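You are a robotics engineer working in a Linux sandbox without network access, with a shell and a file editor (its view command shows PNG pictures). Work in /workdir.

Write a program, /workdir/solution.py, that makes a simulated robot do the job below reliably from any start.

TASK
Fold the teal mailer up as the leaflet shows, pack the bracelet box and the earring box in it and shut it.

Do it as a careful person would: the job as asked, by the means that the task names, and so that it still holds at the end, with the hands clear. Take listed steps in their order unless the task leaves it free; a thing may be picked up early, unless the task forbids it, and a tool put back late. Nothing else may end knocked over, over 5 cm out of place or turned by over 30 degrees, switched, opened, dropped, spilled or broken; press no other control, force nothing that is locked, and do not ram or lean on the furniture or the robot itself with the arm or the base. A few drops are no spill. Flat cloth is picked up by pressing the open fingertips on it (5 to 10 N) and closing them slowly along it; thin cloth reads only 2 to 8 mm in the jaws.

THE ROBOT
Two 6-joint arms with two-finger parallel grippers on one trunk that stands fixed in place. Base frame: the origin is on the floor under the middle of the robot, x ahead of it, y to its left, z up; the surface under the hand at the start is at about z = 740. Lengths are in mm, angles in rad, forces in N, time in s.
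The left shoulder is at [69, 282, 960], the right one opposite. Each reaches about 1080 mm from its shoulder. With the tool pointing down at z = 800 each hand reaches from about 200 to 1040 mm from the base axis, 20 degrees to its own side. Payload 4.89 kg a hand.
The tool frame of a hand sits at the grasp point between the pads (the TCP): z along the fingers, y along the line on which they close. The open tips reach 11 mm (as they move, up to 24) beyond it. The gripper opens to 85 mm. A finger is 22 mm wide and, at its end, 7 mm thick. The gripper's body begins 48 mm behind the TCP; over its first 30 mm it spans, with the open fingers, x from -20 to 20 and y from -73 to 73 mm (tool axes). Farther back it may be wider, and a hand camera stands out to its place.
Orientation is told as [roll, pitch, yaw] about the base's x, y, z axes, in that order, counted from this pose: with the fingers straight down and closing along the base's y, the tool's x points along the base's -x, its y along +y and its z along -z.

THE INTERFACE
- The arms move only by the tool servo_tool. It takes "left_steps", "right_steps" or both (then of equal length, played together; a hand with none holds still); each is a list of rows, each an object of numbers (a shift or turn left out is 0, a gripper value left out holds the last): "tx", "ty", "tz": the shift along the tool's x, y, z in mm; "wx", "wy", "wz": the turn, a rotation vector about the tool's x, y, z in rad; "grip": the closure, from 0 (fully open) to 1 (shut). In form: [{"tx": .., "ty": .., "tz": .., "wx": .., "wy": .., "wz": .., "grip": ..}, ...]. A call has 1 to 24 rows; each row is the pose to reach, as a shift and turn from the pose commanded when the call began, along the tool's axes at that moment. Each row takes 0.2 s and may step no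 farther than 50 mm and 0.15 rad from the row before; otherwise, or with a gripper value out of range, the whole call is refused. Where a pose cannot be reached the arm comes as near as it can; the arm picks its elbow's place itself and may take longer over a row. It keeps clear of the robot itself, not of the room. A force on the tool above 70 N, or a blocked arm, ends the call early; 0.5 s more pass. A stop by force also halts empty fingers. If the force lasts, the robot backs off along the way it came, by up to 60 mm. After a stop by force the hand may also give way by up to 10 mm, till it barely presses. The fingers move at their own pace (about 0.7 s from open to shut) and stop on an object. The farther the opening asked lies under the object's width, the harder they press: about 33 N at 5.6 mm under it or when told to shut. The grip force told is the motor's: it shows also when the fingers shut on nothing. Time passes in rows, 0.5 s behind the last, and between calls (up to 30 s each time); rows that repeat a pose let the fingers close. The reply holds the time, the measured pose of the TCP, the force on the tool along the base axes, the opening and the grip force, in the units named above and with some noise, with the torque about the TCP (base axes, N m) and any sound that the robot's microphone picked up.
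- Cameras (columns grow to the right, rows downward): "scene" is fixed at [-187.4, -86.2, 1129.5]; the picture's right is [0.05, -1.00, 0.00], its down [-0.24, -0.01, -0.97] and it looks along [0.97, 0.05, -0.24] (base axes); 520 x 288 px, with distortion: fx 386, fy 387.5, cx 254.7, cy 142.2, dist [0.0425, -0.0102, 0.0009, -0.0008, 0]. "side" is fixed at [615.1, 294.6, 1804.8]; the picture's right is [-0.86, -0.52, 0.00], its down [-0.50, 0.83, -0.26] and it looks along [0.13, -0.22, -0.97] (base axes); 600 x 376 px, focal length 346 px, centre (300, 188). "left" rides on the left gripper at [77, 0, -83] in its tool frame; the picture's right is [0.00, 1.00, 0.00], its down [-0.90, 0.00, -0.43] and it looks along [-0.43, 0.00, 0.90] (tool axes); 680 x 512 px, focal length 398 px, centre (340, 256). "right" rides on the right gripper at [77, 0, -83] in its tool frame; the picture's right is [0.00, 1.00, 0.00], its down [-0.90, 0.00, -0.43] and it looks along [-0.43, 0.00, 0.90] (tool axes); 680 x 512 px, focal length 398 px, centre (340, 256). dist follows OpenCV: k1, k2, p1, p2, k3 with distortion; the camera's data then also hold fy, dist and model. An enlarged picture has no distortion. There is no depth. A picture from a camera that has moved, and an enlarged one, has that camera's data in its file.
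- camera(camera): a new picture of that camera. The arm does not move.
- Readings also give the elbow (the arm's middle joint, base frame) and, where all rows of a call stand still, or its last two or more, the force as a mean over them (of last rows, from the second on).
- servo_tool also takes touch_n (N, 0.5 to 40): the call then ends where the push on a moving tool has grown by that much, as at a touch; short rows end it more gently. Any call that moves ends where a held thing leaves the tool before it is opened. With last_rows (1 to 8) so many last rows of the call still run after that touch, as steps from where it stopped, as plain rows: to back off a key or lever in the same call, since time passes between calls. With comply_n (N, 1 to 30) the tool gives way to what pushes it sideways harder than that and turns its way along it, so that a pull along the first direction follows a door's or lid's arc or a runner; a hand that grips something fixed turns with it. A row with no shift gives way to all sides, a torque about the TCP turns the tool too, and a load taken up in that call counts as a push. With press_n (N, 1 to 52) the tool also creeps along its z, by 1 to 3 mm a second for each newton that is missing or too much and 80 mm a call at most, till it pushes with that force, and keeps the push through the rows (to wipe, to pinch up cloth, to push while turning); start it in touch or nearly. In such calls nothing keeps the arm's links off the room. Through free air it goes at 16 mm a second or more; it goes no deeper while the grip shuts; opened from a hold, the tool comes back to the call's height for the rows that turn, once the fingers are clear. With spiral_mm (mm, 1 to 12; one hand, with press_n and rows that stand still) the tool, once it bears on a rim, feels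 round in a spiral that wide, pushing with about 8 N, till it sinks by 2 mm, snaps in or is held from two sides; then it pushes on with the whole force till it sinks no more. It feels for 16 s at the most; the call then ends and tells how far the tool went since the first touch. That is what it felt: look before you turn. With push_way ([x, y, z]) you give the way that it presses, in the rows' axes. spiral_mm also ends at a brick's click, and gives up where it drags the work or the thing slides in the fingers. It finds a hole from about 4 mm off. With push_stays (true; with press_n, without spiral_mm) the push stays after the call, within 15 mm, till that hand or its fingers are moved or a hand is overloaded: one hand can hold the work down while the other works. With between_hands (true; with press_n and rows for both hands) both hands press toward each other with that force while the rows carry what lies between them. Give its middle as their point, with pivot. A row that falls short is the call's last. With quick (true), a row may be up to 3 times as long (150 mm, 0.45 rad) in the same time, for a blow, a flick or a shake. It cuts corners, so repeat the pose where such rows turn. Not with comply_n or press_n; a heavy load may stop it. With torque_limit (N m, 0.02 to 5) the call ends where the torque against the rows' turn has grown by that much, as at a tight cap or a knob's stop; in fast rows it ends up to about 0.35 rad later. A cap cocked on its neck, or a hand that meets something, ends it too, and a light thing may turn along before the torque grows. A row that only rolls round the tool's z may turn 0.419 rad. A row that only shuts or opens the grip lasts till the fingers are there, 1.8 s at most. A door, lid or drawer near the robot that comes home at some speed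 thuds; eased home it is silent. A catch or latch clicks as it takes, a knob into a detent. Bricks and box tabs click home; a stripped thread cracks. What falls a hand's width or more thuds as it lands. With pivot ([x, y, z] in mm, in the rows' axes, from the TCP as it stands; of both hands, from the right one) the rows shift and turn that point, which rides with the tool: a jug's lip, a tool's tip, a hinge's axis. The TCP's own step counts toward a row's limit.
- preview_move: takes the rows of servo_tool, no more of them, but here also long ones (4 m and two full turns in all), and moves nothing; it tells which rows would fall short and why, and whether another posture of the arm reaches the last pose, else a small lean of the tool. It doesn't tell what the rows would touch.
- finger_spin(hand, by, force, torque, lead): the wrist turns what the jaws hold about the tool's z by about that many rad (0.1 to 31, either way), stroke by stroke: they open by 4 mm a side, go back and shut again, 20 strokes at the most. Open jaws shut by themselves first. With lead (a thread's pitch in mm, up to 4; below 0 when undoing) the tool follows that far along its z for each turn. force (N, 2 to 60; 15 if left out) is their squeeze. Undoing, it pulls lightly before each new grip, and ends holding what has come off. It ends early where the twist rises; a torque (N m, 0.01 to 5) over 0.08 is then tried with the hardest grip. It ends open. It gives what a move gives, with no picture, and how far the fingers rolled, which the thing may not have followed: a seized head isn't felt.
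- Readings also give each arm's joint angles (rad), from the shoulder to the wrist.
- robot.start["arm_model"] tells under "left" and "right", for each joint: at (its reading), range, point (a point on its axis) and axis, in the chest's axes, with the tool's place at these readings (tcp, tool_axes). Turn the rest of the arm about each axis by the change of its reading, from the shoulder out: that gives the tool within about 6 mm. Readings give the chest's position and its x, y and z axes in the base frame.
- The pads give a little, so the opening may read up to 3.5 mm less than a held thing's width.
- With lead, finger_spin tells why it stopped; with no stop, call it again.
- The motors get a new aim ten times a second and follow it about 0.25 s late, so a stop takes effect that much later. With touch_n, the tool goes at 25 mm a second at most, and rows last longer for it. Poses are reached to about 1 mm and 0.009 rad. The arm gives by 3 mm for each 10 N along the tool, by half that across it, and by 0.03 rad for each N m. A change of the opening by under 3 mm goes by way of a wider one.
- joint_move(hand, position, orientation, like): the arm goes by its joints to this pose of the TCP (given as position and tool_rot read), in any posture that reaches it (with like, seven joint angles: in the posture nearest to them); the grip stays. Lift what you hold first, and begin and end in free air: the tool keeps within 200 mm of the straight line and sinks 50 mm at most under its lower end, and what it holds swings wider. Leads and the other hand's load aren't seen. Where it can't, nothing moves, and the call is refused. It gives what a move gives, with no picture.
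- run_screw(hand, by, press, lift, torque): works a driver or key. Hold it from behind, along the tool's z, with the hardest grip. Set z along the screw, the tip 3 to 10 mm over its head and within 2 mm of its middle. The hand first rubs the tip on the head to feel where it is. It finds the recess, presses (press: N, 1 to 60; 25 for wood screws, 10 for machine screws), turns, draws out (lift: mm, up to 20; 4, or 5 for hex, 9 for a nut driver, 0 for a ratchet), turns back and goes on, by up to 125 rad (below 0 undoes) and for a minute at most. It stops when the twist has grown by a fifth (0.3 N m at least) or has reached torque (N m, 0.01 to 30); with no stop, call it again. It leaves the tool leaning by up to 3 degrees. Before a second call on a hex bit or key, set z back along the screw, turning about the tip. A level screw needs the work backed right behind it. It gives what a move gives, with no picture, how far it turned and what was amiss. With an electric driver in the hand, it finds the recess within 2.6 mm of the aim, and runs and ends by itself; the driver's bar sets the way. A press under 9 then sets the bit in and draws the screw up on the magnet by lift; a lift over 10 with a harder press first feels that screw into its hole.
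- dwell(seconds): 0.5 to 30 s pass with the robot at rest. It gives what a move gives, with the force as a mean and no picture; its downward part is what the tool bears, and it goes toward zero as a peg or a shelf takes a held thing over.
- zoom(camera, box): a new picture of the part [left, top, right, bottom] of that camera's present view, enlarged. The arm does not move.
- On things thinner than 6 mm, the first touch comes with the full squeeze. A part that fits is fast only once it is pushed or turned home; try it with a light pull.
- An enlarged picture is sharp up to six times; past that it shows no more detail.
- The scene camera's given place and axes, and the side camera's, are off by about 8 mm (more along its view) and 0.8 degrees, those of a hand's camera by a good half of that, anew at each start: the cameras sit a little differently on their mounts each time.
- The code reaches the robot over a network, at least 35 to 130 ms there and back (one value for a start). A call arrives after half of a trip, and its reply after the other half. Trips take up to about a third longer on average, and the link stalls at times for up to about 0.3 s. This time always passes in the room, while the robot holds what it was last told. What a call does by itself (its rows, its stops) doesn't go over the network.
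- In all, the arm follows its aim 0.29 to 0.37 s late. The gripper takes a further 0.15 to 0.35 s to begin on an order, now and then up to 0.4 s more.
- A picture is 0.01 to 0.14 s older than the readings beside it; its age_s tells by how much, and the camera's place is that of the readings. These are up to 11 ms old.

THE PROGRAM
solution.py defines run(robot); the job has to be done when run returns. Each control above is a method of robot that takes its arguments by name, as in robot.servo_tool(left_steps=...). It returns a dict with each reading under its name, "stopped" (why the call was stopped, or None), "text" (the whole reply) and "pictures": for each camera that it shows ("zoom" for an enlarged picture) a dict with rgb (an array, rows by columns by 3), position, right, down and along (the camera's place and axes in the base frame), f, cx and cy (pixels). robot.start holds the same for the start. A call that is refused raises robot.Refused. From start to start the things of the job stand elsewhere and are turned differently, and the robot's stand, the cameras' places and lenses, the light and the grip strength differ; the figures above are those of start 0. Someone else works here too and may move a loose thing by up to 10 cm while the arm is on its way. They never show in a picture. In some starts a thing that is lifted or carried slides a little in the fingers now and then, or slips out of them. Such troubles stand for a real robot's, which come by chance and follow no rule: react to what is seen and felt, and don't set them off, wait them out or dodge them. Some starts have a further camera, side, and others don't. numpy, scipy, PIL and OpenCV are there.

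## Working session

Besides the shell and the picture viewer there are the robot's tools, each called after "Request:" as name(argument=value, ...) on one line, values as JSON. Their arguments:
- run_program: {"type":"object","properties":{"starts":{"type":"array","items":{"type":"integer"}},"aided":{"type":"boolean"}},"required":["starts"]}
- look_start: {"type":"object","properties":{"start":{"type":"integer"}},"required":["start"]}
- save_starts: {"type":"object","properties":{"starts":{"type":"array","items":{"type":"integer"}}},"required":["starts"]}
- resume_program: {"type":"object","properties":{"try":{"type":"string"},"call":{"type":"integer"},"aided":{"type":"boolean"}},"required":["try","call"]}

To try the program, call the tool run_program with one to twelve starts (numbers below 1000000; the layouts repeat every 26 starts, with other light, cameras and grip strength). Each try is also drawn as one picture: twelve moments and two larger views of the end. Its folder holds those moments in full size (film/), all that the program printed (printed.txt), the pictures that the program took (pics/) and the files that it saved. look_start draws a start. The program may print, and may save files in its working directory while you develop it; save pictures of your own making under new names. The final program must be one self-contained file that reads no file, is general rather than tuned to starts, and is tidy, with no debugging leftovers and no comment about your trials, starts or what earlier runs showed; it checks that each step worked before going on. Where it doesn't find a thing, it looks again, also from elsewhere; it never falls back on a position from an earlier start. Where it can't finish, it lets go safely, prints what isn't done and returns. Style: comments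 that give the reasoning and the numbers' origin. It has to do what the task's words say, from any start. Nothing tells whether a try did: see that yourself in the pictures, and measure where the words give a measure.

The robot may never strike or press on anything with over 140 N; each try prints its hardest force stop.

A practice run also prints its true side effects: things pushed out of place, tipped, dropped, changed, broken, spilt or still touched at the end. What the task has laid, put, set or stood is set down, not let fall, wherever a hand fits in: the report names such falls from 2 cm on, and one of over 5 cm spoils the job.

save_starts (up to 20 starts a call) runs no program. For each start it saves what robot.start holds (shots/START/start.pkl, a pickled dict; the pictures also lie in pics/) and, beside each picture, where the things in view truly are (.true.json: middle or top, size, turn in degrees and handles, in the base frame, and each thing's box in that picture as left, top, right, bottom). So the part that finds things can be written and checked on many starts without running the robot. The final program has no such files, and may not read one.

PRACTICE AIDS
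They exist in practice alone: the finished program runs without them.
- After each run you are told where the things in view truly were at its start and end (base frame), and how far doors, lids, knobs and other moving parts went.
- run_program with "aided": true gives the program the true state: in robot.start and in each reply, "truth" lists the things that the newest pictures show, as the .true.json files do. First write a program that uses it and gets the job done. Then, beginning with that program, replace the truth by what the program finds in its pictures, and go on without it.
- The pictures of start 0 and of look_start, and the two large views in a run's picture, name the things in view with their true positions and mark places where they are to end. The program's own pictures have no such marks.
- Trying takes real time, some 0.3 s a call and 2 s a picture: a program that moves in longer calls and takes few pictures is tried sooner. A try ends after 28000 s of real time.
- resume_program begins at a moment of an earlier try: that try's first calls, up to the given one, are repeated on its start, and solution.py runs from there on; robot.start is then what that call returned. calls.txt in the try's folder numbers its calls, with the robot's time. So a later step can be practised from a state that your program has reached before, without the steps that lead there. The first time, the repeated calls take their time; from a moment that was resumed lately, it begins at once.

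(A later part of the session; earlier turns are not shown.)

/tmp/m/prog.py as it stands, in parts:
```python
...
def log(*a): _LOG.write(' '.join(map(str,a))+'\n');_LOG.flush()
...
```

Request:
run_program(starts=[47,48,49,50,63,64,68,71,72], aided=true)

```text
start 47: the program ran to its end; ended at 482 s after 238 calls; force stops 1, the hardest at 70 N; side effects: none; picture: runs/033_start47/film.png
truly, at the start (base frame, mm): teal mailer middle [658.0, -75.0, 741.0], turned 133.0 degrees; bracelet box middle [895.0, 271.0, 753.0], turned 114.0 degrees; teal mailer inside top [655.0, -77.0, 743.0], turned 133.0 degrees; earring box middle [939.0, 170.0, 753.0], turned 24.0 degrees; teal mailer lid middle [523.0, -201.0, 741.0], turned to 0.0 degrees (shut 90.0, open 0.0); teal mailer back wall middle [590.0, -138.0, 741.0], turned to -0.0 degrees (shut 90.0, open 0.0); teal mailer tuck flap middle [459.0, -261.0, 741.0], turned to -0.0 degrees (shut 90.0, open 0.0); teal mailer right lid wing middle [447.0, -121.0, 741.0], turned to 0.0 degrees (shut 90.0, open 0.0); teal mailer left lid wing middle [598.0, -282.0, 741.0], turned to 0.0 degrees (shut 90.0, open 0.0); teal mailer right back ear middle [507.0, -48.0, 741.0], turned to 0.0 degrees (shut 90.0, open 0.0); teal mailer left back ear middle [674.0, -227.0, 741.0], turned to 0.0 degrees (shut 90.0, open 0.0); teal mailer right outer wall middle [569.0, 20.0, 741.0], turned to -0.0 degrees (shut 90.0, open 0.0); teal mailer left outer wall middle [747.0, -170.0, 741.0], turned to 0.0 degrees (shut 90.0, open 0.0); teal mailer right wall top middle [545.0, 46.0, 741.0], turned to 0.0 degrees (shut 90.0, open 0.0); teal mailer left wall top middle [770.0, -195.0, 741.0], turned to 0.0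 degrees (shut 90.0, open 0.0); teal mailer right inner wall middle [521.0, 71.0, 741.0], turned to 0.0 degrees (shut 90.0, open 0.0)
truly, at the end (base frame, mm): teal mailer middle [557.0, -111.0, 741.0], turned -91.0 degrees; bracelet box middle [591.0, -107.0, 752.0], turned 89.0 degrees; teal mailer inside top [561.0, -111.0, 743.0], turned -91.0 degrees; earring box middle [539.0, -99.0, 752.0], turned 179.0 degrees; teal mailer left wall top middle [558.0, -16.0, 804.0], turned to 93.3 degrees (shut 90.0, open 0.0); teal mailer right wall top middle [555.0, -206.0, 804.0], turned to 92.3 degrees (shut 90.0, open 0.0); teal mailer left front ear middle [522.0, -15.0, 774.0], turned to 89.5 degrees (shut 90.0, open 0.0); teal mailer right front ear middle [518.0, -205.0, 774.0], turned to 89.5 degrees (shut 90.0, open 0.0); teal mailer left lid wing middle [559.0, -27.0, 779.0], turned to 97.9 degrees (shut 90.0, open 0.0); teal mailer left outer wall middle [559.0, -13.0, 773.0], turned to 89.6 degrees (shut 90.0, open 0.0); teal mailer right lid wing middle [556.0, -195.0, 779.0], turned to 98.1 degrees (shut 90.0, open 0.0); teal mailer left inner wall middle [558.0, -20.0, 773.0], turned to 86.1 degrees (shut 90.0, open 0.0); teal mailer right outer wall middle [555.0, -210.0, 773.0], turned to 89.6 degrees (shut 90.0, open 0.0); teal mailer right inner wall middle [555.0, -202.0, 773.0], turned to 87.0 degrees (shut 90.0, open 0.0); teal mailer left back ear middle [592.0, -17.0, 772.0], turned to 89.5 degrees (shut 90.0, open 0.0); teal mailer lid middle [558.0, -111.0, 802.0], turned to 91.8 degrees (shut 90.0, open 0.0)
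truly, parts that move: teal mailer lid turns from 90 (shut) to 0 (open) degrees: 0 at the start, -40.4 to 91.9 on the way, 91.8 at the end; teal mailer back wall turns from 90 (shut) to 0 (open) degrees: -0 at the start, -0.1 to 157.4 on the way, 88 at the end; teal mailer tuck flap turns from 90 (shut) to 0 (open) degrees: -0 at the start, -51 to 108.2 on the way, 87.6 at the end; teal mailer right lid wing turns from 90 (shut) to 0 (open) degrees: 0 at the start, 0 to 172 on the way, 98.1 at the end; teal mailer left lid wing turns from 90 (shut) to 0 (open) degrees: 0 at the start, -1.2 to 171.7 on the way, 97.9 at the end; teal mailer right back ear turns from 90 (shut) to 0 (open) degrees: 0 at the start, -61.1 to 158 on the way, 89.5 at the end; teal mailer left back ear turns from 90 (shut) to 0 (open) degrees: 0 at the start, -61.1 to 161.9 on the way, 89.5 at the end; teal mailer right outer wall turns from 90 (shut) to 0 (open) degrees: -0 at the start, -0.1 to 90.4 on the way, 89.6 at the end

start 48: the program ran to its end; ended at 471 s after 246 calls; force stops 0; side effects: none; picture: runs/033_start48/film.png
truly, at the start (base frame, mm): teal mailer middle [449.0, 276.0, 741.0], turned -133.0 degrees; bracelet box middle [484.0, 600.0, 753.0], turned -125.0 degrees; teal mailer inside top [452.0, 274.0, 743.0], turned -133.0 degrees; earring box middle [547.0, 690.0, 753.0], turned 145.0 degrees; teal mailer right lid wing middle [511.0, 69.0, 741.0], turned to 0.0 degrees (shut 90.0, open 0.0); teal mailer left front ear middle [465.0, 428.0, 741.0], turned to -0.0 degrees (shut 90.0, open 0.0); teal mailer lid middle [585.0, 151.0, 741.0], turned to 0.0 degrees (shut 90.0, open 0.0); teal mailer tuck flap middle [650.0, 92.0,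 741.0], turned to -0.0 degrees (shut 90.0, open 0.0); teal mailer right back ear middle [434.0, 124.0, 741.0], turned to 0.0 degrees (shut 90.0, open 0.0); teal mailer front wall middle [381.0, 339.0, 741.0], turned to 0.0 degrees (shut 90.0, open 0.0); teal mailer back wall middle [518.0, 213.0, 741.0], turned to -0.0 degrees (shut 90.0, open 0.0); wooden order tray middle [507.0, 633.0, 744.0], turned 145.0 degrees; teal mailer left outer wall middle [538.0, 372.0, 741.0], turned to 0.0 degrees (shut 90.0, open 0.0); teal mailer left wall top middle [561.0, 398.0, 741.0], turned to 0.0 degrees (shut 90.0, open 0.0); teal mailer left inner wall middle [584.0, 423.0, 741.0], turned to 0.0 degrees (shut 90.0, open 0.0); teal mailer left lid wing middle [661.0, 232.0, 741.0], turned to 0.0 degrees (shut 90.0, open 0.0)
truly, at the end (base frame, mm): teal mailer middle [459.0, 201.0, 741.0], turned -98.0 degrees; teal mailer inside top [463.0, 201.0, 743.0], turned -98.0 degrees; earring box middle [446.0, 214.0, 752.0], turned 172.0 degrees; teal mailer right wall top middle [446.0, 107.0, 804.0], turned to 92.4 degrees (shut 90.0, open 0.0); teal mailer left wall top middle [473.0, 296.0, 805.0], turned to 81.5 degrees (shut 90.0, open 0.0); teal mailer right front ear middle [411.0, 112.0, 773.0], turned to 89.5 degrees (shut 90.0, open 0.0); teal mailer left front ear middle [438.0, 300.0, 773.0], turned to 89.5 degrees (shut 90.0, open 0.0); teal mailer right outer wall middle [446.0, 104.0, 773.0], turned to 89.5 degrees (shut 90.0, open 0.0); teal mailer right lid wing middle [454.0, 118.0, 779.0], turned to 98.4 degrees (shut 90.0, open 0.0); teal mailer right inner wall middle [447.0, 111.0, 773.0], turned to 86.9 degrees (shut 90.0, open 0.0); teal mailer left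 outer wall middle [473.0, 299.0, 773.0], turned to 89.6 degrees (shut 90.0, open 0.0); teal mailer left inner wall middle [472.0, 292.0, 775.0], turned to 97.8 degrees (shut 90.0, open 0.0); teal mailer left lid wing middle [477.0, 283.0, 779.0], turned to 98.4 degrees (shut 90.0, open 0.0); teal mailer right back ear middle [482.0, 102.0, 774.0], turned to 89.5 degrees (shut 90.0, open 0.0); teal mailer left back ear middle [509.0, 290.0, 774.0], turned to 89.5 degrees (shut 90.0, open 0.0); teal mailer lid middle [466.0, 200.0, 802.0], turned to 96.8 degrees (shut 90.0, open 0.0)
truly, parts that move: teal mailer right lid wing turns from 90 (shut) to 0 (open) degrees: 0 at the start, 0 to 172 on the way, 98.4 at the end; teal mailer left front ear turns from 90 (shut) to 0 (open) degrees: -0 at the start, -50 to 161.9 on the way, 89.5 at the end; teal mailer lid turns from 90 (shut) to 0 (open) degrees: 0 at the start, -38.7 to 96.8 on the way, 96.8 at the end; teal mailer tuck flap turns from 90 (shut) to 0 (open) degrees: -0 at the start, -50.8 to 102.2 on the way, 82.2 at the end; teal mailer right back ear turns from 90 (shut) to 0 (open) degrees: 0 at the start, -54.3 to 158.2 on the way, 89.5 at the end; teal mailer front wall turns from 90 (shut) to 0 (open) degrees: 0 at the start, 0 to 152.6 on the way, 87.8 at the end; teal mailer back wall turns from 90 (shut) to 0 (open) degrees: -0 at the start, -0.1 to 155.4 on the way, 85.7 at the end; teal mailer left outer wall turns from 90 (shut) to 0 (open) degrees: 0 at the start, -0.3 to 90.4 on the way, 89.6 at the end

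start 49: the program ran to its end; ended at 508 s after 251 calls; force stops 1, the hardest at 70 N; side effects: none; picture: runs/033_start49/film.png
truly, at the start (base frame, mm): teal mailer middle [716.0, -98.0, 741.0], turned -113.0 degrees; bracelet box middle [944.0, 116.0, 753.0], turned 164.0 degrees; teal mailer inside top [720.0, -99.0, 743.0], turned -113.0 degrees; earring box middle [1050.0, 85.0, 753.0], turned 74.0 degrees; teal mailer right wall top middle [652.0, -250.0, 741.0], turned to 0.0 degrees (shut 90.0, open 0.0); teal mailer right inner wall middle [639.0, -281.0, 741.0], turned to 0.0 degrees (shut 90.0, open 0.0); teal mailer right outer wall middle [666.0, -218.0, 741.0], turned to 0.0 degrees (shut 90.0, open 0.0); teal mailer right front ear middle [584.0, -175.0, 741.0], turned to -0.0 degrees (shut 90.0, open 0.0); teal mailer right back ear middle [753.0, -246.0, 741.0], turned to 0.0 degrees (shut 90.0, open 0.0); teal mailer front wall middle [631.0, -62.0, 741.0], turned to 0.0 degrees (shut 90.0, open 0.0); teal mailer back wall middle [802.0, -134.0, 741.0], turned to -0.0 degrees (shut 90.0, open 0.0); teal mailer left front ear middle [680.0, 51.0, 741.0], turned to -0.0 degrees (shut 90.0, open 0.0); teal mailer right lid wing middle [844.0, -272.0, 741.0], turned to 0.0 degrees (shut 90.0, open 0.0); teal mailer left inner wall middle [794.0, 86.0, 741.0], turned to 0.0 degrees (shut 90.0, open 0.0); mailer leaflet middle [917.0, -438.0, 873.0], turned -145.0 degrees; teal mailer lid middle [886.0, -170.0, 741.0], turned to -0.0 degrees (shut 90.0, open 0.0)
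truly, at the end (base frame, mm): teal mailer middle [623.0, -70.0, 741.0], turned -104.0 degrees; bracelet box middle [660.0, -74.0, 752.0], turned 77.0 degrees; teal mailer inside top [627.0, -71.0, 743.0], turned -104.0 degrees; earring box middle [611.0, -53.0, 752.0], turned 167.0 degrees; teal mailer left wall top middle [646.0, 23.0, 805.0], turned to 81.4 degrees (shut 90.0, open 0.0); teal mailer right wall top middle [601.0, -162.0, 805.0], turned to 86.3 degrees (shut 90.0, open 0.0); teal mailer left front ear middle [611.0, 31.0, 773.0], turned to 89.5 degrees (shut 90.0, open 0.0); teal mailer right front ear middle [566.0, -154.0, 773.0], turned to 89.5 degrees (shut 90.0, open 0.0); teal mailer left lid wing middle [647.0, 10.0, 779.0], turned to 98.7 degrees (shut 90.0, open 0.0); teal mailer left outer wall middle [647.0, 26.0, 773.0], turned to 89.6 degrees (shut 90.0, open 0.0); teal mailer left inner wall middle [645.0, 19.0, 775.0], turned to 97.9 degrees (shut 90.0, open 0.0); teal mailer right lid wing middle [608.0, -152.0, 779.0], turned to 99.6 degrees (shut 90.0, open 0.0); teal mailer right outer wall middle [600.0, -166.0, 773.0], turned to 89.5 degrees (shut 90.0, open 0.0); teal mailer right inner wall middle [602.0, -159.0, 774.0], turned to 93.0 degrees (shut 90.0, open 0.0); teal mailer left back ear middle [680.0, 14.0, 773.0], turned to 89.5 degrees (shut 90.0, open 0.0); teal mailer right back ear middle [636.0, -171.0, 773.0], turned to 89.5 degrees (shut 90.0, open 0.0)
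truly, parts that move: teal mailer right wall top turns from 90 (shut) to 0 (open) degrees: 0 at the start, 0 to 97.5 on the way, 86.3 at the end; teal mailer right inner wall turns from 90 (shut) to 0 (open) degrees: 0 at the start, 0 to 105 on the way, 93 at the end; teal mailer right outer wall turns from 90 (shut) to 0 (open) degrees: 0 at the start, -0.1 to 90.4 on the way, 89.5 at the end; teal mailer right front ear turns from 90 (shut) to 0 (open) degrees: -0 at the start, -39.9 to 159.8 on the way, 89.5 at the end; teal mailer right back ear turns from 90 (shut) to 0 (open) degrees: 0 at the start, -67 to 157.5 on the way, 89.5 at the end; teal mailer front wall turns from 90 (shut) to 0 (open) degrees: 0 at the start, 0 to 149.9 on the way, 86.9 at the end; teal mailer back wall turns from 90 (shut) to 0 (open) degrees: -0 at the start, -0.1 to 159.1 on the way, 87 at the end; teal mailer left front ear turns from 90 (shut) to 0 (open) degrees: -0 at the start, -39.9 to 158.4 on the way, 89.5 at the end

start 50: the program ran to its end; ended at 584 s after 288 calls; force stops 7, the hardest at 70 N; side effects: none; picture: runs/033_start50/film.png
truly, at the start (base frame, mm): teal mailer middle [583.0, -244.0, 742.0], turned 174.0 degrees; bracelet box middle [874.0, -22.0, 753.0], turned 158.0 degrees; teal mailer inside top [582.0, -248.0, 743.0], turned 174.0 degrees; earring box middle [976.0, -63.0, 753.0], turned 68.0 degrees; teal mailer tuck flap middle [553.0, -514.0, 743.0], turned to -0.0 degrees (shut 90.0, open 0.0); teal mailer left lid wing middle [672.0, -440.0, 742.0], turned to -0.0 degrees (shut 90.0, open 0.0); teal mailer lid middle [562.0, -427.0, 742.0], turned to 0.2 degrees (shut 90.0, open 0.0); teal mailer front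 wall middle [593.0, -152.0, 742.0], turned to 0.0 degrees (shut 90.0, open 0.0); teal mailer left back ear middle [694.0, -348.0, 742.0], turned to -0.0 degrees (shut 90.0, open 0.0); teal mailer right front ear middle [471.0, -139.0, 742.0], turned to 0.0 degrees (shut 90.0, open 0.0); teal mailer back wall middle [572.0, -337.0, 742.0], turned to 0.2 degrees (shut 90.0, open 0.0); teal mailer left front ear middle [714.0, -166.0, 741.0], turned to 0.0 degrees (shut 90.0, open 0.0); mailer leaflet middle [919.0, -488.0, 873.0], turned -131.0 degrees; teal mailer right lid wing middle [453.0, -416.0, 742.0], turned to 0.0 degrees (shut 90.0, open 0.0); purple cloth middle [462.0, -637.0, 740.0], its own corners [[464.0, -454.0, 740.0], [284.0, -627.0, 741.0], [458.0, -810.0, 741.0], [637.0, -637.0, 742.0]], 100% lying open; teal mailer right back ear middle [451.0, -322.0, 742.0], turned to -0.0 degrees (shut 90.0, open 0.0)
truly, at the end (base frame, mm): teal mailer middle [529.0, -230.0, 741.0], turned -91.0 degrees; bracelet box middle [563.0, -227.0, 752.0], turned 89.0 degrees; teal mailer inside top [533.0, -230.0, 743.0], turned -91.0 degrees; earring box middle [509.0, -217.0, 752.0], turned 178.0 degrees; teal mailer right wall top middle [527.0, -325.0, 805.0], turned to 87.9 degrees (shut 90.0, open 0.0); teal mailer left wall top middle [531.0, -135.0, 804.0], turned to 93.3 degrees (shut 90.0, open 0.0); teal mailer left front ear middle [496.0, -134.0, 773.0], turned to 89.5 degrees (shut 90.0, open 0.0); teal mailer right front ear middle [492.0, -325.0, 773.0], turned to 89.5 degrees (shut 90.0, open 0.0); teal mailer left lid wing middle [535.0, -147.0, 779.0], turned to 98.7 degrees (shut 90.0, open 0.0); teal mailer right lid wing middle [532.0,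 -314.0, 779.0], turned to 98.5 degrees (shut 90.0, open 0.0); teal mailer left outer wall middle [531.0, -132.0, 773.0], turned to 89.6 degrees (shut 90.0, open 0.0); teal mailer right outer wall middle [527.0, -329.0, 773.0], turned to 89.5 degrees (shut 90.0, open 0.0); teal mailer right inner wall middle [527.0, -322.0, 774.0], turned to 91.5 degrees (shut 90.0, open 0.0); teal mailer left inner wall middle [531.0, -139.0, 773.0], turned to 86.0 degrees (shut 90.0, open 0.0); teal mailer left back ear middle [567.0, -136.0, 773.0], turned to 89.5 degrees (shut 90.0, open 0.0); teal mailer right back ear middle [563.0, -326.0, 773.0], turned to 89.5 degrees (shut 90.0, open 0.0)
truly, parts that move: teal mailer tuck flap turns from 90 (shut) to 0 (open) degrees: -0 at the start, -51.2 to 104.3 on the way, 84.3 at the end; teal mailer left lid wing turns from 90 (shut) to 0 (open) degrees: -0 at the start, -0 to 172 on the way, 98.7 at the end; teal mailer lid turns from 90 (shut) to 0 (open) degrees: 0.2 at the start, -39.5 to 94.8 on the way, 94.8 at the end; teal mailer front wall turns from 90 (shut) to 0 (open) degrees: 0 at the start, 0 to 148.4 on the way, 86.7 at the end; teal mailer left back ear turns from 90 (shut) to 0 (open) degrees: -0 at the start, -44.7 to 159.1 on the way, 89.5 at the end; teal mailer right front ear turns from 90 (shut) to 0 (open) degrees: 0 at the start, -33.6 to 160 on the way, 89.5 at the end; teal mailer back wall turns from 90 (shut) to 0 (open) degrees: 0.2 at the start, -0.1 to 152.8 on the way, 86.1 at the end; teal mailer left front ear turns from 90 (shut) to 0 (open) degrees: 0 at the start, -33.6 to 159.1 on the way, 89.5 at the end

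start 63: the program ran to its end; ended at 526 s after 254 calls; force stops 0; side effects: none; picture: runs/033_start63/film.png
truly, at the start (base frame, mm): teal mailer middle [645.0, -206.0, 741.0], turned -88.0 degrees; bracelet box middle [1041.0, -106.0, 753.0], turned -57.0 degrees; teal mailer inside top [649.0, -205.0, 743.0], turned -88.0 degrees; earring box middle [981.0, -14.0, 753.0], turned -147.0 degrees; teal mailer right wall top middle [650.0, -370.0, 741.0], turned to 0.0 degrees (shut 90.0, open 0.0); teal mailer right outer wall middle [649.0, -335.0, 741.0], turned to 0.0 degrees (shut 90.0, open 0.0); teal mailer right front ear middle [557.0, -331.0, 741.0], turned to -0.0 degrees (shut 90.0, open 0.0); teal mailer right inner wall middle [652.0, -405.0, 741.0], turned to 0.0 degrees (shut 90.0, open 0.0); teal mailer right back ear middle [741.0, -325.0, 741.0], turned to 0.0 degrees (shut 90.0, open 0.0); teal mailer front wall middle [553.0, -208.0, 741.0], turned to 0.0 degrees (shut 90.0, open 0.0); teal mailer back wall middle [738.0, -203.0, 741.0], turned to -0.0 degrees (shut 90.0, open 0.0); teal mailer right lid wing middle [834.0, -310.0, 741.0], turned to 0.0 degrees (shut 90.0, open 0.0); teal mailer left inner wall middle [639.0, -7.0, 741.0], turned to 0.0 degrees (shut 90.0, open 0.0); teal mailer left wall top middle [640.0, -41.0, 741.0], turned to 0.0 degrees (shut 90.0, open 0.0); teal mailer left front ear middle [550.0, -86.0, 741.0], turned to -0.0 degrees (shut 90.0, open 0.0); teal mailer lid middle [830.0, -200.0, 741.0], turned to 0.0 degrees (shut 90.0, open 0.0)
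truly, at the end (base frame, mm): teal mailer middle [618.0, -200.0, 741.0], turned -89.0 degrees; bracelet box middle [652.0, -196.0, 752.0], turned -89.0 degrees; teal mailer inside top [622.0, -200.0, 743.0], turned -89.0 degrees; earring box middle [599.0, -186.0, 752.0], turned -88.0 degrees; teal mailer right wall top middle [620.0, -295.0, 804.0], turned to 92.9 degrees (shut 90.0, open 0.0); teal mailer left wall top middle [616.0, -104.0, 805.0], turned to 81.0 degrees (shut 90.0, open 0.0); teal mailer right front ear middle [584.0, -295.0, 773.0], turned to 89.5 degrees (shut 90.0, open 0.0); teal mailer left front ear middle [580.0, -105.0, 773.0], turned to 89.5 degrees (shut 90.0, open 0.0); teal mailer right outer wall middle [620.0, -298.0, 773.0], turned to 89.5 degrees (shut 90.0, open 0.0); teal mailer right lid wing middle [626.0, -283.0, 779.0], turned to 98.7 degrees (shut 90.0, open 0.0); teal mailer left outer wall middle [616.0, -101.0, 773.0], turned to 89.6 degrees (shut 90.0, open 0.0); teal mailer right inner wall middle [620.0, -291.0, 773.0], turned to 86.4 degrees (shut 90.0, open 0.0); teal mailer left inner wall middle [616.0, -108.0, 775.0], turned to 98.3 degrees (shut 90.0, open 0.0); teal mailer left lid wing middle [622.0, -116.0, 779.0], turned to 98.7 degrees (shut 90.0, open 0.0); teal mailer right back ear middle [656.0, -294.0, 774.0], turned to 89.5 degrees (shut 90.0, open 0.0); teal mailer left back ear middle [652.0, -104.0, 774.0], turned to 89.5 degrees (shut 90.0, open 0.0)
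truly, parts that move: teal mailer right wall top turns from 90 (shut) to 0 (open) degrees: 0 at the start, 0 to 98 on the way, 92.9 at the end; teal mailer right outer wall turns from 90 (shut) to 0 (open) degrees: 0 at the start, -0.1 to 90.4 on the way, 89.5 at the end; teal mailer right front ear turns from 90 (shut) to 0 (open) degrees: -0 at the start, -43.2 to 159.2 on the way, 89.5 at the end; teal mailer right inner wall turns from 90 (shut) to 0 (open) degrees: 0 at the start, 0 to 108 on the way, 86.4 at the end; teal mailer right back ear turns from 90 (shut) to 0 (open) degrees: 0 at the start, -43.4 to 160.4 on the way, 89.5 at the end; teal mailer front wall turns from 90 (shut) to 0 (open) degrees: 0 at the start, 0 to 150.7 on the way, 86.6 at the end; teal mailer back wall turns from 90 (shut) to 0 (open) degrees: -0 at the start, -0.1 to 152.4 on the way, 85.7 at the end; teal mailer right lid wing turns from 90 (shut) to 0 (open) degrees: 0 at the start, 0 to 172 on the way, 98.7 at the end

start 64: the program ran to its end; ended at 587 s after 294 calls; force stops 0; side effects: none; picture: runs/033_start64/film.png
truly, at the start (base frame, mm): teal mailer middle [756.0, -36.0, 741.0], turned -125.0 degrees; bracelet box middle [1001.0, 170.0, 753.0], turned 117.0 degrees; teal mailer inside top [759.0, -38.0, 743.0], turned -125.0 degrees; earring box middle [1051.0, 72.0, 753.0], turned 27.0 degrees; teal mailer right inner wall middle [642.0, -199.0, 741.0], turned to 0.0 degrees (shut 90.0, open 0.0); teal mailer right wall top middle [662.0, -171.0, 741.0], turned to 0.0 degrees (shut 90.0, open 0.0); teal mailer right back ear middle [761.0, -189.0, 741.0], turned to 0.0 degrees (shut 90.0, open 0.0); teal mailer right outer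 wall middle [682.0, -142.0, 741.0], turned to 0.0 degrees (shut 90.0, open 0.0); teal mailer right lid wing middle [845.0, -232.0, 741.0], turned to 0.0 degrees (shut 90.0, open 0.0); teal mailer right front ear middle [611.0, -83.0, 741.0], turned to -0.0 degrees (shut 90.0, open 0.0); teal mailer left front ear middle [751.0, 117.0, 741.0], turned to -0.0 degrees (shut 90.0, open 0.0); teal mailer back wall middle [832.0, -89.0, 741.0], turned to -0.0 degrees (shut 90.0, open 0.0); teal mailer lid middle [907.0, -141.0, 741.0], turned to -0.0 degrees (shut 90.0, open 0.0); teal mailer front wall middle [680.0, 17.0, 741.0], turned to 0.0 degrees (shut 90.0, open 0.0); mailer leaflet middle [1015.0, -406.0, 873.0], turned -134.0 degrees; teal mailer left inner wall middle [870.0, 127.0, 741.0], turned to 0.0 degrees (shut 90.0, open 0.0)
truly, at the end (base frame, mm): teal mailer middle [631.0, -120.0, 741.0], turned -101.0 degrees; bracelet box middle [670.0, -124.0, 752.0], turned 79.0 degrees; teal mailer inside top [635.0, -121.0, 743.0], turned -101.0 degrees; earring box middle [620.0, -106.0, 752.0], turned 78.0 degrees; teal mailer left wall top middle [650.0, -27.0, 804.0], turned to 93.3 degrees (shut 90.0, open 0.0); teal mailer right wall top middle [613.0, -214.0, 804.0], turned to 92.4 degrees (shut 90.0, open 0.0); teal mailer right front ear middle [578.0, -207.0, 773.0], turned to 89.5 degrees (shut 90.0, open 0.0); teal mailer left front ear middle [615.0, -20.0, 773.0], turned to 89.5 degrees (shut 90.0, open 0.0); teal mailer left lid wing middle [650.0, -39.0, 779.0], turned to 97.4 degrees (shut 90.0, open 0.0); teal mailer right lid wing middle [618.0, -203.0, 779.0], turned to 98.0 degrees (shut 90.0, open 0.0); teal mailer left outer wall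 middle [650.0, -24.0, 773.0], turned to 89.6 degrees (shut 90.0, open 0.0); teal mailer right outer wall middle [612.0, -217.0, 773.0], turned to 89.6 degrees (shut 90.0, open 0.0); teal mailer left inner wall middle [649.0, -31.0, 773.0], turned to 86.0 degrees (shut 90.0, open 0.0); teal mailer right inner wall middle [614.0, -210.0, 773.0], turned to 86.9 degrees (shut 90.0, open 0.0); teal mailer left back ear middle [683.0, -34.0, 772.0], turned to 89.5 degrees (shut 90.0, open 0.0); teal mailer right back ear middle [647.0, -220.0, 772.0], turned to 89.5 degrees (shut 90.0, open 0.0)
truly, parts that move: teal mailer right inner wall turns from 90 (shut) to 0 (open) degrees: 0 at the start, 0 to 109.5 on the way, 86.9 at the end; teal mailer right wall top turns from 90 (shut) to 0 (open) degrees: 0 at the start, 0 to 97.8 on the way, 92.4 at the end; teal mailer right back ear turns from 90 (shut) to 0 (open) degrees: 0 at the start, -69.3 to 159.9 on the way, 89.5 at the end; teal mailer right outer wall turns from 90 (shut) to 0 (open) degrees: 0 at the start, -0.1 to 90.4 on the way, 89.6 at the end; teal mailer right lid wing turns from 90 (shut) to 0 (open) degrees: 0 at the start, 0 to 172 on the way, 98 at the end; teal mailer right front ear turns from 90 (shut) to 0 (open) degrees: -0 at the start, -43.7 to 157.8 on the way, 89.5 at the end; teal mailer left front ear turns from 90 (shut) to 0 (open) degrees: -0 at the start, -43.7 to 160.1 on the way, 89.5 at the end; teal mailer back wall turns from 90 (shut) to 0 (open) degrees: -0 at the start, -0.1 to 159.8 on the way, 87.9 at the end

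start 68: the program ran to its end; ended at 472 s after 242 calls; force stops 2, the hardest at 70 N; side effects: none; picture: runs/033_start68/film.png
truly, at the start (base frame, mm): teal mailer middle [566.0, -188.0, 741.0], turned -90.0 degrees; bracelet box middle [769.0, 112.0, 753.0], turned 125.0 degrees; teal mailer inside top [570.0, -188.0, 743.0], turned -90.0 degrees; earring box middle [832.0, 22.0, 753.0], turned 35.0 degrees; teal mailer left inner wall middle [568.0, 11.0, 741.0], turned to 0.0 degrees (shut 90.0, open 0.0); teal mailer right inner wall middle [565.0, -387.0, 741.0], turned to 0.0 degrees (shut 90.0, open 0.0); teal mailer right wall top middle [565.0, -353.0, 741.0], turned to 0.0 degrees (shut 90.0, open 0.0); teal mailer right outer wall middle [565.0, -318.0, 741.0], turned to 0.0 degrees (shut 90.0, open 0.0); teal mailer left wall top middle [567.0, -23.0, 741.0], turned to 0.0 degrees (shut 90.0, open 0.0); teal mailer right front ear middle [474.0, -310.0, 741.0], turned to -0.0 degrees (shut 90.0, open 0.0); teal mailer right back ear middle [657.0, -311.0, 741.0], turned to 0.0 degrees (shut 90.0, open 0.0); teal mailer left outer wall middle [567.0, -58.0, 741.0], turned to 0.0 degrees (shut 90.0, open 0.0); teal mailer left front ear middle [475.0, -65.0, 741.0], turned to -0.0 degrees (shut 90.0, open 0.0); wooden order tray middle [792.0, 79.0, 744.0], turned 35.0 degrees; teal mailer right lid wing middle [751.0, -300.0, 741.0], turned to 0.0 degrees (shut 90.0, open 0.0); teal mailer left back ear middle [659.0, -66.0, 741.0], turned to 0.0 degrees (shut 90.0, open 0.0)
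truly, at the end (base frame, mm): teal mailer middle [537.0, -127.0, 741.0], turned -91.0 degrees; bracelet box middle [573.0, -123.0, 752.0], turned 89.0 degrees; teal mailer inside top [541.0, -127.0, 743.0], turned -91.0 degrees; earring box middle [520.0, -116.0, 752.0], turned 88.0 degrees; teal mailer right wall top middle [535.0, -222.0, 804.0], turned to 92.2 degrees (shut 90.0, open 0.0); teal mailer left wall top middle [540.0, -32.0, 804.0], turned to 93.5 degrees (shut 90.0, open 0.0); teal mailer right front ear middle [499.0, -221.0, 773.0], turned to 89.5 degrees (shut 90.0, open 0.0); teal mailer left front ear middle [504.0, -31.0, 773.0], turned to 89.5 degrees (shut 90.0, open 0.0); teal mailer right lid wing middle [540.0, -211.0, 779.0], turned to 98.1 degrees (shut 90.0, open 0.0); teal mailer right outer wall middle [535.0, -225.0, 773.0], turned to 89.5 degrees (shut 90.0, open 0.0); teal mailer left outer wall middle [540.0, -28.0, 773.0], turned to 89.6 degrees (shut 90.0, open 0.0); teal mailer left lid wing middle [544.0, -43.0, 779.0], turned to 98.3 degrees (shut 90.0, open 0.0); teal mailer right inner wall middle [535.0, -218.0, 773.0], turned to 87.1 degrees (shut 90.0, open 0.0); teal mailer left inner wall middle [540.0, -36.0, 773.0], turned to 85.8 degrees (shut 90.0, open 0.0); teal mailer right back ear middle [571.0, -223.0, 773.0], turned to 89.5 degrees (shut 90.0, open 0.0); teal mailer left back ear middle [575.0, -33.0, 773.0], turned to 89.5 degrees (shut 90.0, open 0.0)
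truly, parts that move: teal mailer left inner wall turns from 90 (shut) to 0 (open) degrees: 0 at the start, 0 to 105.2 on the way, 85.8 at the end; teal mailer right inner wall turns from 90 (shut) to 0 (open) degrees: 0 at the start, 0 to 103.3 on the way, 87.1 at the end; teal mailer right wall top turns from 90 (shut) to 0 (open) degrees: 0 at the start, 0 to 97.5 on the way, 92.2 at the end; teal mailer right outer wall turns from 90 (shut) to 0 (open) degrees: 0 at the start, -0.1 to 90.4 on the way, 89.5 at the end; teal mailer left wall top turns from 90 (shut) to 0 (open) degrees: 0 at the start, 0 to 97.6 on the way, 93.5 at the end; teal mailer right front ear turns from 90 (shut) to 0 (open) degrees: -0 at the start, -35.8 to 158.4 on the way, 89.5 at the end; teal mailer right back ear turns from 90 (shut) to 0 (open) degrees: 0 at the start, -64.2 to 159.6 on the way, 89.5 at the end; teal mailer left outer wall turns from 90 (shut) to 0 (open) degrees: 0 at the start, -0.4 to 90.4 on the way, 89.6 at the end

start 71: the program ran to its end; ended at 543 s after 275 calls; force stops 4, the hardest at 70 N; side effects: none; picture: runs/033_start71/film.png
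truly, at the start (base frame, mm): teal mailer middle [627.0, -140.0, 741.0], turned 166.0 degrees; bracelet box middle [969.0, -154.0, 753.0], turned -47.0 degrees; teal mailer inside top [626.0, -144.0, 743.0], turned 166.0 degrees; earring box middle [895.0, -74.0, 753.0], turned -137.0 degrees; teal mailer tuck flap middle [563.0, -404.0, 741.0], turned to -0.0 degrees (shut 90.0, open 0.0); teal mailer lid middle [584.0, -319.0, 741.0], turned to 0.0 degrees (shut 90.0, open 0.0); teal mailer right lid wing middle [476.0, -294.0, 741.0], turned to 0.0 degrees (shut 90.0, open 0.0); teal mailer left lid wing middle [691.0, -346.0, 741.0], turned to 0.0 degrees (shut 90.0, open 0.0); teal mailer back wall middle [605.0, -230.0, 741.0], turned to -0.0 degrees (shut 90.0, open 0.0); teal mailer right back ear middle [486.0, -200.0, 741.0], turned to 0.0 degrees (shut 90.0, open 0.0); teal mailer left back ear middle [724.0, -258.0, 741.0], turned to 0.0 degrees (shut 90.0, open 0.0); teal mailer right front ear middle [530.0, -22.0, 741.0], turned to -0.0 degrees (shut 90.0, open 0.0); teal mailer front wall middle [649.0, -50.0, 741.0], turned to 0.0 degrees (shut 90.0, open 0.0); teal mailer right outer wall middle [501.0, -109.0, 741.0], turned to -0.0 degrees (shut 90.0, open 0.0); teal mailer right wall top middle [467.0, -101.0, 741.0], turned to -0.0 degrees (shut 90.0, open 0.0); teal mailer left outer wall middle [753.0, -170.0, 741.0], turned to 0.0 degrees (shut 90.0, open 0.0)
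truly, at the end (base frame, mm): teal mailer middle [547.0, -223.0, 741.0], turned -92.0 degrees; bracelet box middle [584.0, -218.0, 752.0], turned -92.0 degrees; teal mailer inside top [551.0, -223.0, 743.0], turned -92.0 degrees; earring box middle [531.0, -209.0, 752.0], turned -92.0 degrees; teal mailer left wall top middle [550.0, -128.0, 805.0], turned to 81.7 degrees (shut 90.0, open 0.0); teal mailer right wall top middle [544.0, -318.0, 804.0], turned to 91.9 degrees (shut 90.0, open 0.0); teal mailer right front ear middle [508.0, -317.0, 774.0], turned to 89.5 degrees (shut 90.0, open 0.0); teal mailer left front ear middle [514.0, -127.0, 774.0], turned to 89.5 degrees (shut 90.0, open 0.0); teal mailer right lid wing middle [549.0, -307.0, 779.0], turned to 98.3 degrees (shut 90.0, open 0.0); teal mailer right outer wall middle [544.0, -322.0, 773.0], turned to 89.5 degrees (shut 90.0, open 0.0); teal mailer left lid wing middle [554.0, -140.0, 779.0], turned to 98.5 degrees (shut 90.0, open 0.0); teal mailer left outer wall middle [550.0, -125.0, 773.0], turned to 89.6 degrees (shut 90.0, open 0.0); teal mailer left inner wall middle [550.0, -132.0, 774.0], turned to 97.5 degrees (shut 90.0, open 0.0); teal mailer right inner wall middle [544.0, -314.0, 773.0], turned to 87.5 degrees (shut 90.0, open 0.0); teal mailer right back ear middle [579.0, -319.0, 773.0], turned to 89.5 degrees (shut 90.0, open 0.0); teal mailer left back ear middle [586.0, -129.0, 773.0], turned to 89.5 degrees (shut 90.0, open 0.0)
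truly, parts that move: teal mailer tuck flap turns from 90 (shut) to 0 (open) degrees: -0 at the start, -50.7 to 106.9 on the way, 84.2 at the end; teal mailer lid turns from 90 (shut) to 0 (open) degrees: 0 at the start, -38.4 to 94.9 on the way, 94.9 at the end; teal mailer right lid wing turns from 90 (shut) to 0 (open) degrees: 0 at the start, 0 to 172 on the way, 98.3 at the end; teal mailer left lid wing turns from 90 (shut) to 0 (open) degrees: 0 at the start, -1.2 to 172 on the way, 98.5 at the end; teal mailer back wall turns from 90 (shut) to 0 (open) degrees: -0 at the start, -0.1 to 158.2 on the way, 87.2 at the end; teal mailer right back ear turns from 90 (shut) to 0 (open) degrees: 0 at the start, -63.4 to 158.5 on the way, 89.5 at the end; teal mailer left back ear turns from 90 (shut) to 0 (open) degrees: 0 at the start, -63.4 to 160.9 on the way, 89.5 at the end; teal mailer right front ear turns from 90 (shut) to 0 (open) degrees: -0 at the start, -33.1 to 160.6 on the way, 89.5 at the end

start 72: the program ran to its end; ended at 489 s after 250 calls; force stops 0; side effects: none; picture: runs/033_start72/film.png
truly, at the start (base frame, mm): teal mailer middle [665.0, -118.0, 741.0], turned -116.0 degrees; bracelet box middle [1050.0, 53.0, 753.0], turned -64.0 degrees; teal mailer inside top [669.0, -120.0, 743.0], turned -116.0 degrees; earring box middle [1002.0, 152.0, 753.0], turned -154.0 degrees; teal mailer right outer wall middle [609.0, -235.0, 741.0], turned to 0.0 degrees (shut 90.0, open 0.0); teal mailer right wall top middle [593.0, -267.0, 741.0], turned to 0.0 degrees (shut 90.0, open 0.0); teal mailer right inner wall middle [578.0, -298.0, 741.0], turned to 0.0 degrees (shut 90.0, open 0.0); teal mailer right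 front ear middle [529.0, -189.0, 741.0], turned to -0.0 degrees (shut 90.0, open 0.0); teal mailer right back ear middle [694.0, -269.0, 741.0], turned to 0.0 degrees (shut 90.0, open 0.0); teal mailer front wall middle [582.0, -78.0, 741.0], turned to 0.0 degrees (shut 90.0, open 0.0); teal mailer back wall middle [749.0, -159.0, 741.0], turned to -0.0 degrees (shut 90.0, open 0.0); teal mailer right lid wing middle [784.0, -299.0, 741.0], turned to 0.0 degrees (shut 90.0, open 0.0); teal mailer lid middle [831.0, -199.0, 741.0], turned to -0.0 degrees (shut 90.0, open 0.0); teal mailer left front ear middle [636.0, 32.0, 741.0], turned to -0.0 degrees (shut 90.0, open 0.0); teal mailer left outer wall middle [722.0, -1.0, 741.0], turned to 0.0 degrees (shut 90.0, open 0.0); teal mailer left back ear middle [801.0, -48.0, 741.0], turned to 0.0 degrees (shut 90.0, open 0.0)
truly, at the end (base frame, mm): teal mailer middle [600.0, -105.0, 741.0], turned -93.0 degrees; bracelet box middle [638.0, -103.0, 752.0], turned -93.0 degrees; teal mailer inside top [604.0, -105.0, 743.0], turned -93.0 degrees; earring box middle [582.0, -92.0, 752.0], turned -93.0 degrees; teal mailer left wall top middle [605.0, -10.0, 804.0], turned to 93.1 degrees (shut 90.0, open 0.0); teal mailer right wall top middle [595.0, -200.0, 804.0], turned to 92.4 degrees (shut 90.0, open 0.0); teal mailer right front ear middle [558.0, -198.0, 774.0], turned to 89.5 degrees (shut 90.0, open 0.0); teal mailer left front ear middle [568.0, -8.0, 774.0], turned to 89.5 degrees (shut 90.0, open 0.0); teal mailer left lid wing middle [607.0, -21.0, 779.0], turned to 98.2 degrees (shut 90.0, open 0.0); teal mailer right lid wing middle [598.0, -189.0, 779.0], turned to 98.1 degrees (shut 90.0, open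 0.0); teal mailer left outer wall middle [605.0, -6.0, 773.0], turned to 89.6 degrees (shut 90.0, open 0.0); teal mailer right outer wall middle [594.0, -203.0, 773.0], turned to 89.6 degrees (shut 90.0, open 0.0); teal mailer left inner wall middle [604.0, -14.0, 773.0], turned to 86.3 degrees (shut 90.0, open 0.0); teal mailer right inner wall middle [595.0, -196.0, 773.0], turned to 87.0 degrees (shut 90.0, open 0.0); teal mailer left back ear middle [639.0, -12.0, 772.0], turned to 89.5 degrees (shut 90.0, open 0.0); teal mailer right back ear middle [629.0, -202.0, 772.0], turned to 89.5 degrees (shut 90.0, open 0.0)
truly, parts that move: teal mailer right outer wall turns from 90 (shut) to 0 (open) degrees: 0 at the start, -0.1 to 90.4 on the way, 89.6 at the end; teal mailer right wall top turns from 90 (shut) to 0 (open) degrees: 0 at the start, -0.1 to 98 on the way, 92.4 at the end; teal mailer right inner wall turns from 90 (shut) to 0 (open) degrees: 0 at the start, -0.1 to 109.8 on the way, 87 at the end; teal mailer right front ear turns from 90 (shut) to 0 (open) degrees: -0 at the start, -37.3 to 158.7 on the way, 89.5 at the end; teal mailer right back ear turns from 90 (shut) to 0 (open) degrees: 0 at the start, -55.9 to 160.3 on the way, 89.5 at the end; teal mailer front wall turns from 90 (shut) to 0 (open) degrees: 0 at the start, 0 to 149.3 on the way, 85.1 at the end; teal mailer back wall turns from 90 (shut) to 0 (open) degrees: -0 at the start, -0.1 to 156 on the way, 88.2 at the end; teal mailer right lid wing turns from 90 (shut) to 0 (open) degrees: 0 at the start, -0.1 to 172 on the way, 98.1 at the end
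```

```bash
cd /workdir; cat > dev/sum.sh <<'E'
#!/bin/bash
# sum.sh run : one line per notable event
for d in /workdir/runs/$1*; do echo "== ${d##*/} $(cat $d/printed.txt | tail -2 | cut -c1-200)"; awk '/^--- stage/{st=$3} /70 N/{printf "70N:%s%s%s ",$1,$2,(index($0,"(left hand)")?"L":"R")} /left the tool/{printf "slip:%s%s ",$1,$2} /EXC/{printf "%s ",substr($0,1,200)} /scan/{printf "s%s:%s ",st,$0} /short by|out of reach/{printf "short:%s%s ",$1,$2} /item .* None/{printf "s%s:none ",st} /   look/{if($2<0.75||($4>6&&st>0))printf "s%s:look%s/%s ",st,$2,$4} /draw_nearer|lay_flat|\] drag/{printf "%s%s ",$1,$2} END{print ""}' $d/log.txt; done
E
chmod +x dev/sum.sh; dev/sum.sh 033; grep -E "stand" runs/033_start50/log.txt | cut -c1-140 | head -40
```

```text
== 033_start47 
70N:[32]standR s7:look0.61/2.2 s7:look0.67/1.8 s9:look0.80/6.8 
== 033_start48 
s7:look0.94/8.3 s7:look0.83/7.1 s7:look0.67/4.4 s9:look0.89/9.3 s10:look0.99/6.8 s11:look0.84/7.5 
== 033_start49 
s2:look0.99/6.5 70N:[102]square_wallsR s11:look0.92/6.9 
== 033_start50 
70N:[28]standR 70N:[30]standR 70N:[32]standR 70N:[45]standR 70N:[46]standR 70N:[47]standR 70N:[49]standR 
== 033_start63 
[150]draw_nearer 
== 033_start64 
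s7:none s7:look0.72/2.1 s7:look0.85/7.8 s9:look0.86/8.7 
== 033_start68 
70N:[100]square_wallsR 70N:[133]roll_overL s6:look0.68/0.5 s6:   scan right outer wall 50>70 s9:look0.92/7.0 
== 033_start71 
70N:[29]standR 70N:[42]standR 70N:[44]standR 70N:[129]square_wallsR 
== 033_start72 
s9:look0.88/8.1 
[11] stand 17.2s/33 L(172.2,-77.2,109.8) R(-136.0,134.6,108.9) | 
[14] stand 18.9s/37 L(171.1,-76.4,8.2) R(-136.6,136.2,7.0) | 
[15] stand 20.3s/39 L(170.3,-77.2,-0.4)F(2,0,6) R(-137.3,135.2,-0.2)F(1,0,5) | 
[16] stand 22.3s/42 L(165.1,-72.0,-0.5)F(1,-3,6) R(-122.2,129.9,-0.3)F(-3,0,3) | 
[17] stand 27.9s/73 L(163.3,-68.4,-0.4)F(-1,-4,5) R(-127.5,127.3,-0.3)F(1,4,7) | teal(557,-226,741,-157,0) 
[18] stand 30.5s/82 L(163.3,-68.5,-0.3)F(-1,-4,6) R(-126.6,127.3,-0.4)F(2,3,6) | teal(543,-228,742,-135,0) 
[19] stand 32.3s/85 L(168.4,-72.8,0.7) R(-140.4,131.4,1.0) | 
[20] stand 33.4s/86 L(167.7,-73.1,59.1) R(-140.7,130.1,59.6) | 
[24] stand 40.9s/99 L(-168.1,75.0,110.1) R(171.8,-75.3,109.5) | 
[27] stand 42.6s/104 L(-170.5,77.8,8.1) R(170.8,-77.0,7.1) | 
[28] stand 44.3s/106 L(-169.4,77.1,-0.2) R(169.4,-76.9,-0.2) |  stopped in row 3 (right hand): the force on the tool passed its limit at 70 
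[29] stand 45.9s/108 L(-169.4,77.4,-0.3)F(2,-3,6) R(169.4,-76.9,-0.3)F(0,-4,10) | 
[30] stand 47.4s/110 L(-165.1,72.2,-0.1)F(-0,-1,2) R(164.5,-70.8,-0.3)F(-1,1,2) |  stopped in row 3 (right hand): the force on the tool pass
[31] stand 49.0s/113 L(-165.0,72.1,-0.1)F(-2,1,2) R(163.8,-70.5,-0.2)F(1,-3,5) | 
[32] stand 53.9s/124 L(-165.0,70.4,-0.1)F(-0,-2,2) R(163.9,-69.9,-0.2)F(3,-6,13) | teal(540,-225,742,-126,0)  stopped in row 21 (right hand)
[33] stand 59.4s/140 L(-175.4,66.0,-0.1)F(0,2,3) R(174.1,-8.6,5.0) | teal(508,-223,742,-114,0) 
[34] stand 64.2s/161 L(-177.0,65.2,-0.2)F(2,1,3) R(174.8,7.8,2.5)F(2,-2,8) | teal(501,-225,742,-106,0) 
[35] stand 65.6s/166 L(-188.4,69.4,1.8) R(174.9,7.2,2.5)F(-3,1,7) | teal(499,-229,742,-106,0) 
[36] stand 66.8s/169 L(-189.2,68.5,59.9) R(175.5,5.2,59.5) | 
[40] stand 72.7s/180 L(-169.8,75.0,108.8) R(169.4,-76.3,110.4) | 
[43] stand 74.4s/185 L(-170.2,74.6,8.4)F(-0,1,-2) R(170.0,-76.4,8.4) | 
[44] stand 75.8s/186 L(-170.4,74.4,-0.1)F(-0,-1,4) R(169.9,-76.9,-0.2)F(-0,-2,9) | 
[45] stand 77.0s/188 L(-167.3,72.9,-0.1) R(168.7,-73.9,0.9)F(0,-1,1) |  stopped in row 3 (right hand): the force on the tool passed its limi
[46] stand 78.5s/190 L(-166.3,69.0,0.1)F(-0,-1,1) R(164.8,-71.6,0.1)F(-0,4,0) |  stopped in row 4 (right hand): the force on the tool passed
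[47] stand 79.4s/192 L(-166.4,69.4,0.1) R(164.9,-70.5,0.5) |  stopped in row 1 (right hand): the force on the tool passed its limit at 70 N 
[48] stand 81.6s/195 L(-164.6,68.9,-0.3)F(-2,-0,4) R(164.9,-71.5,-0.4)F(1,-5,13) | 
[49] stand 83.6s/199 L(-162.7,72.3,-0.0) R(162.9,-71.6,0.1)F(-0,-2,-0) |  stopped in row 7 (right hand): the force on the tool passed its li
[50] stand 89.7s/221 L(-164.7,69.7,-0.2)F(2,2,4) R(163.9,-68.3,-0.1) | teal(515,-231,742,-101,0) 
[51] stand 95.2s/244 L(-164.9,70.0,-0.0)F(1,0,4) R(163.8,-69.5,1.1) | teal(530,-235,742,-93,0) 
[52] stand 98.0s/254 L(-164.3,70.8,-0.2)F(0,-2,4) R(163.8,-68.0,0.8) | teal(535,-234,742,-92,0) 
[53] stand 99.5s/256 L(-170.3,76.8,0.8) R(168.9,-72.2,0.6) | 
[54] stand 100.7s/258 L(-170.3,76.5,59.6) R(168.7,-73.0,60.4) | 
```

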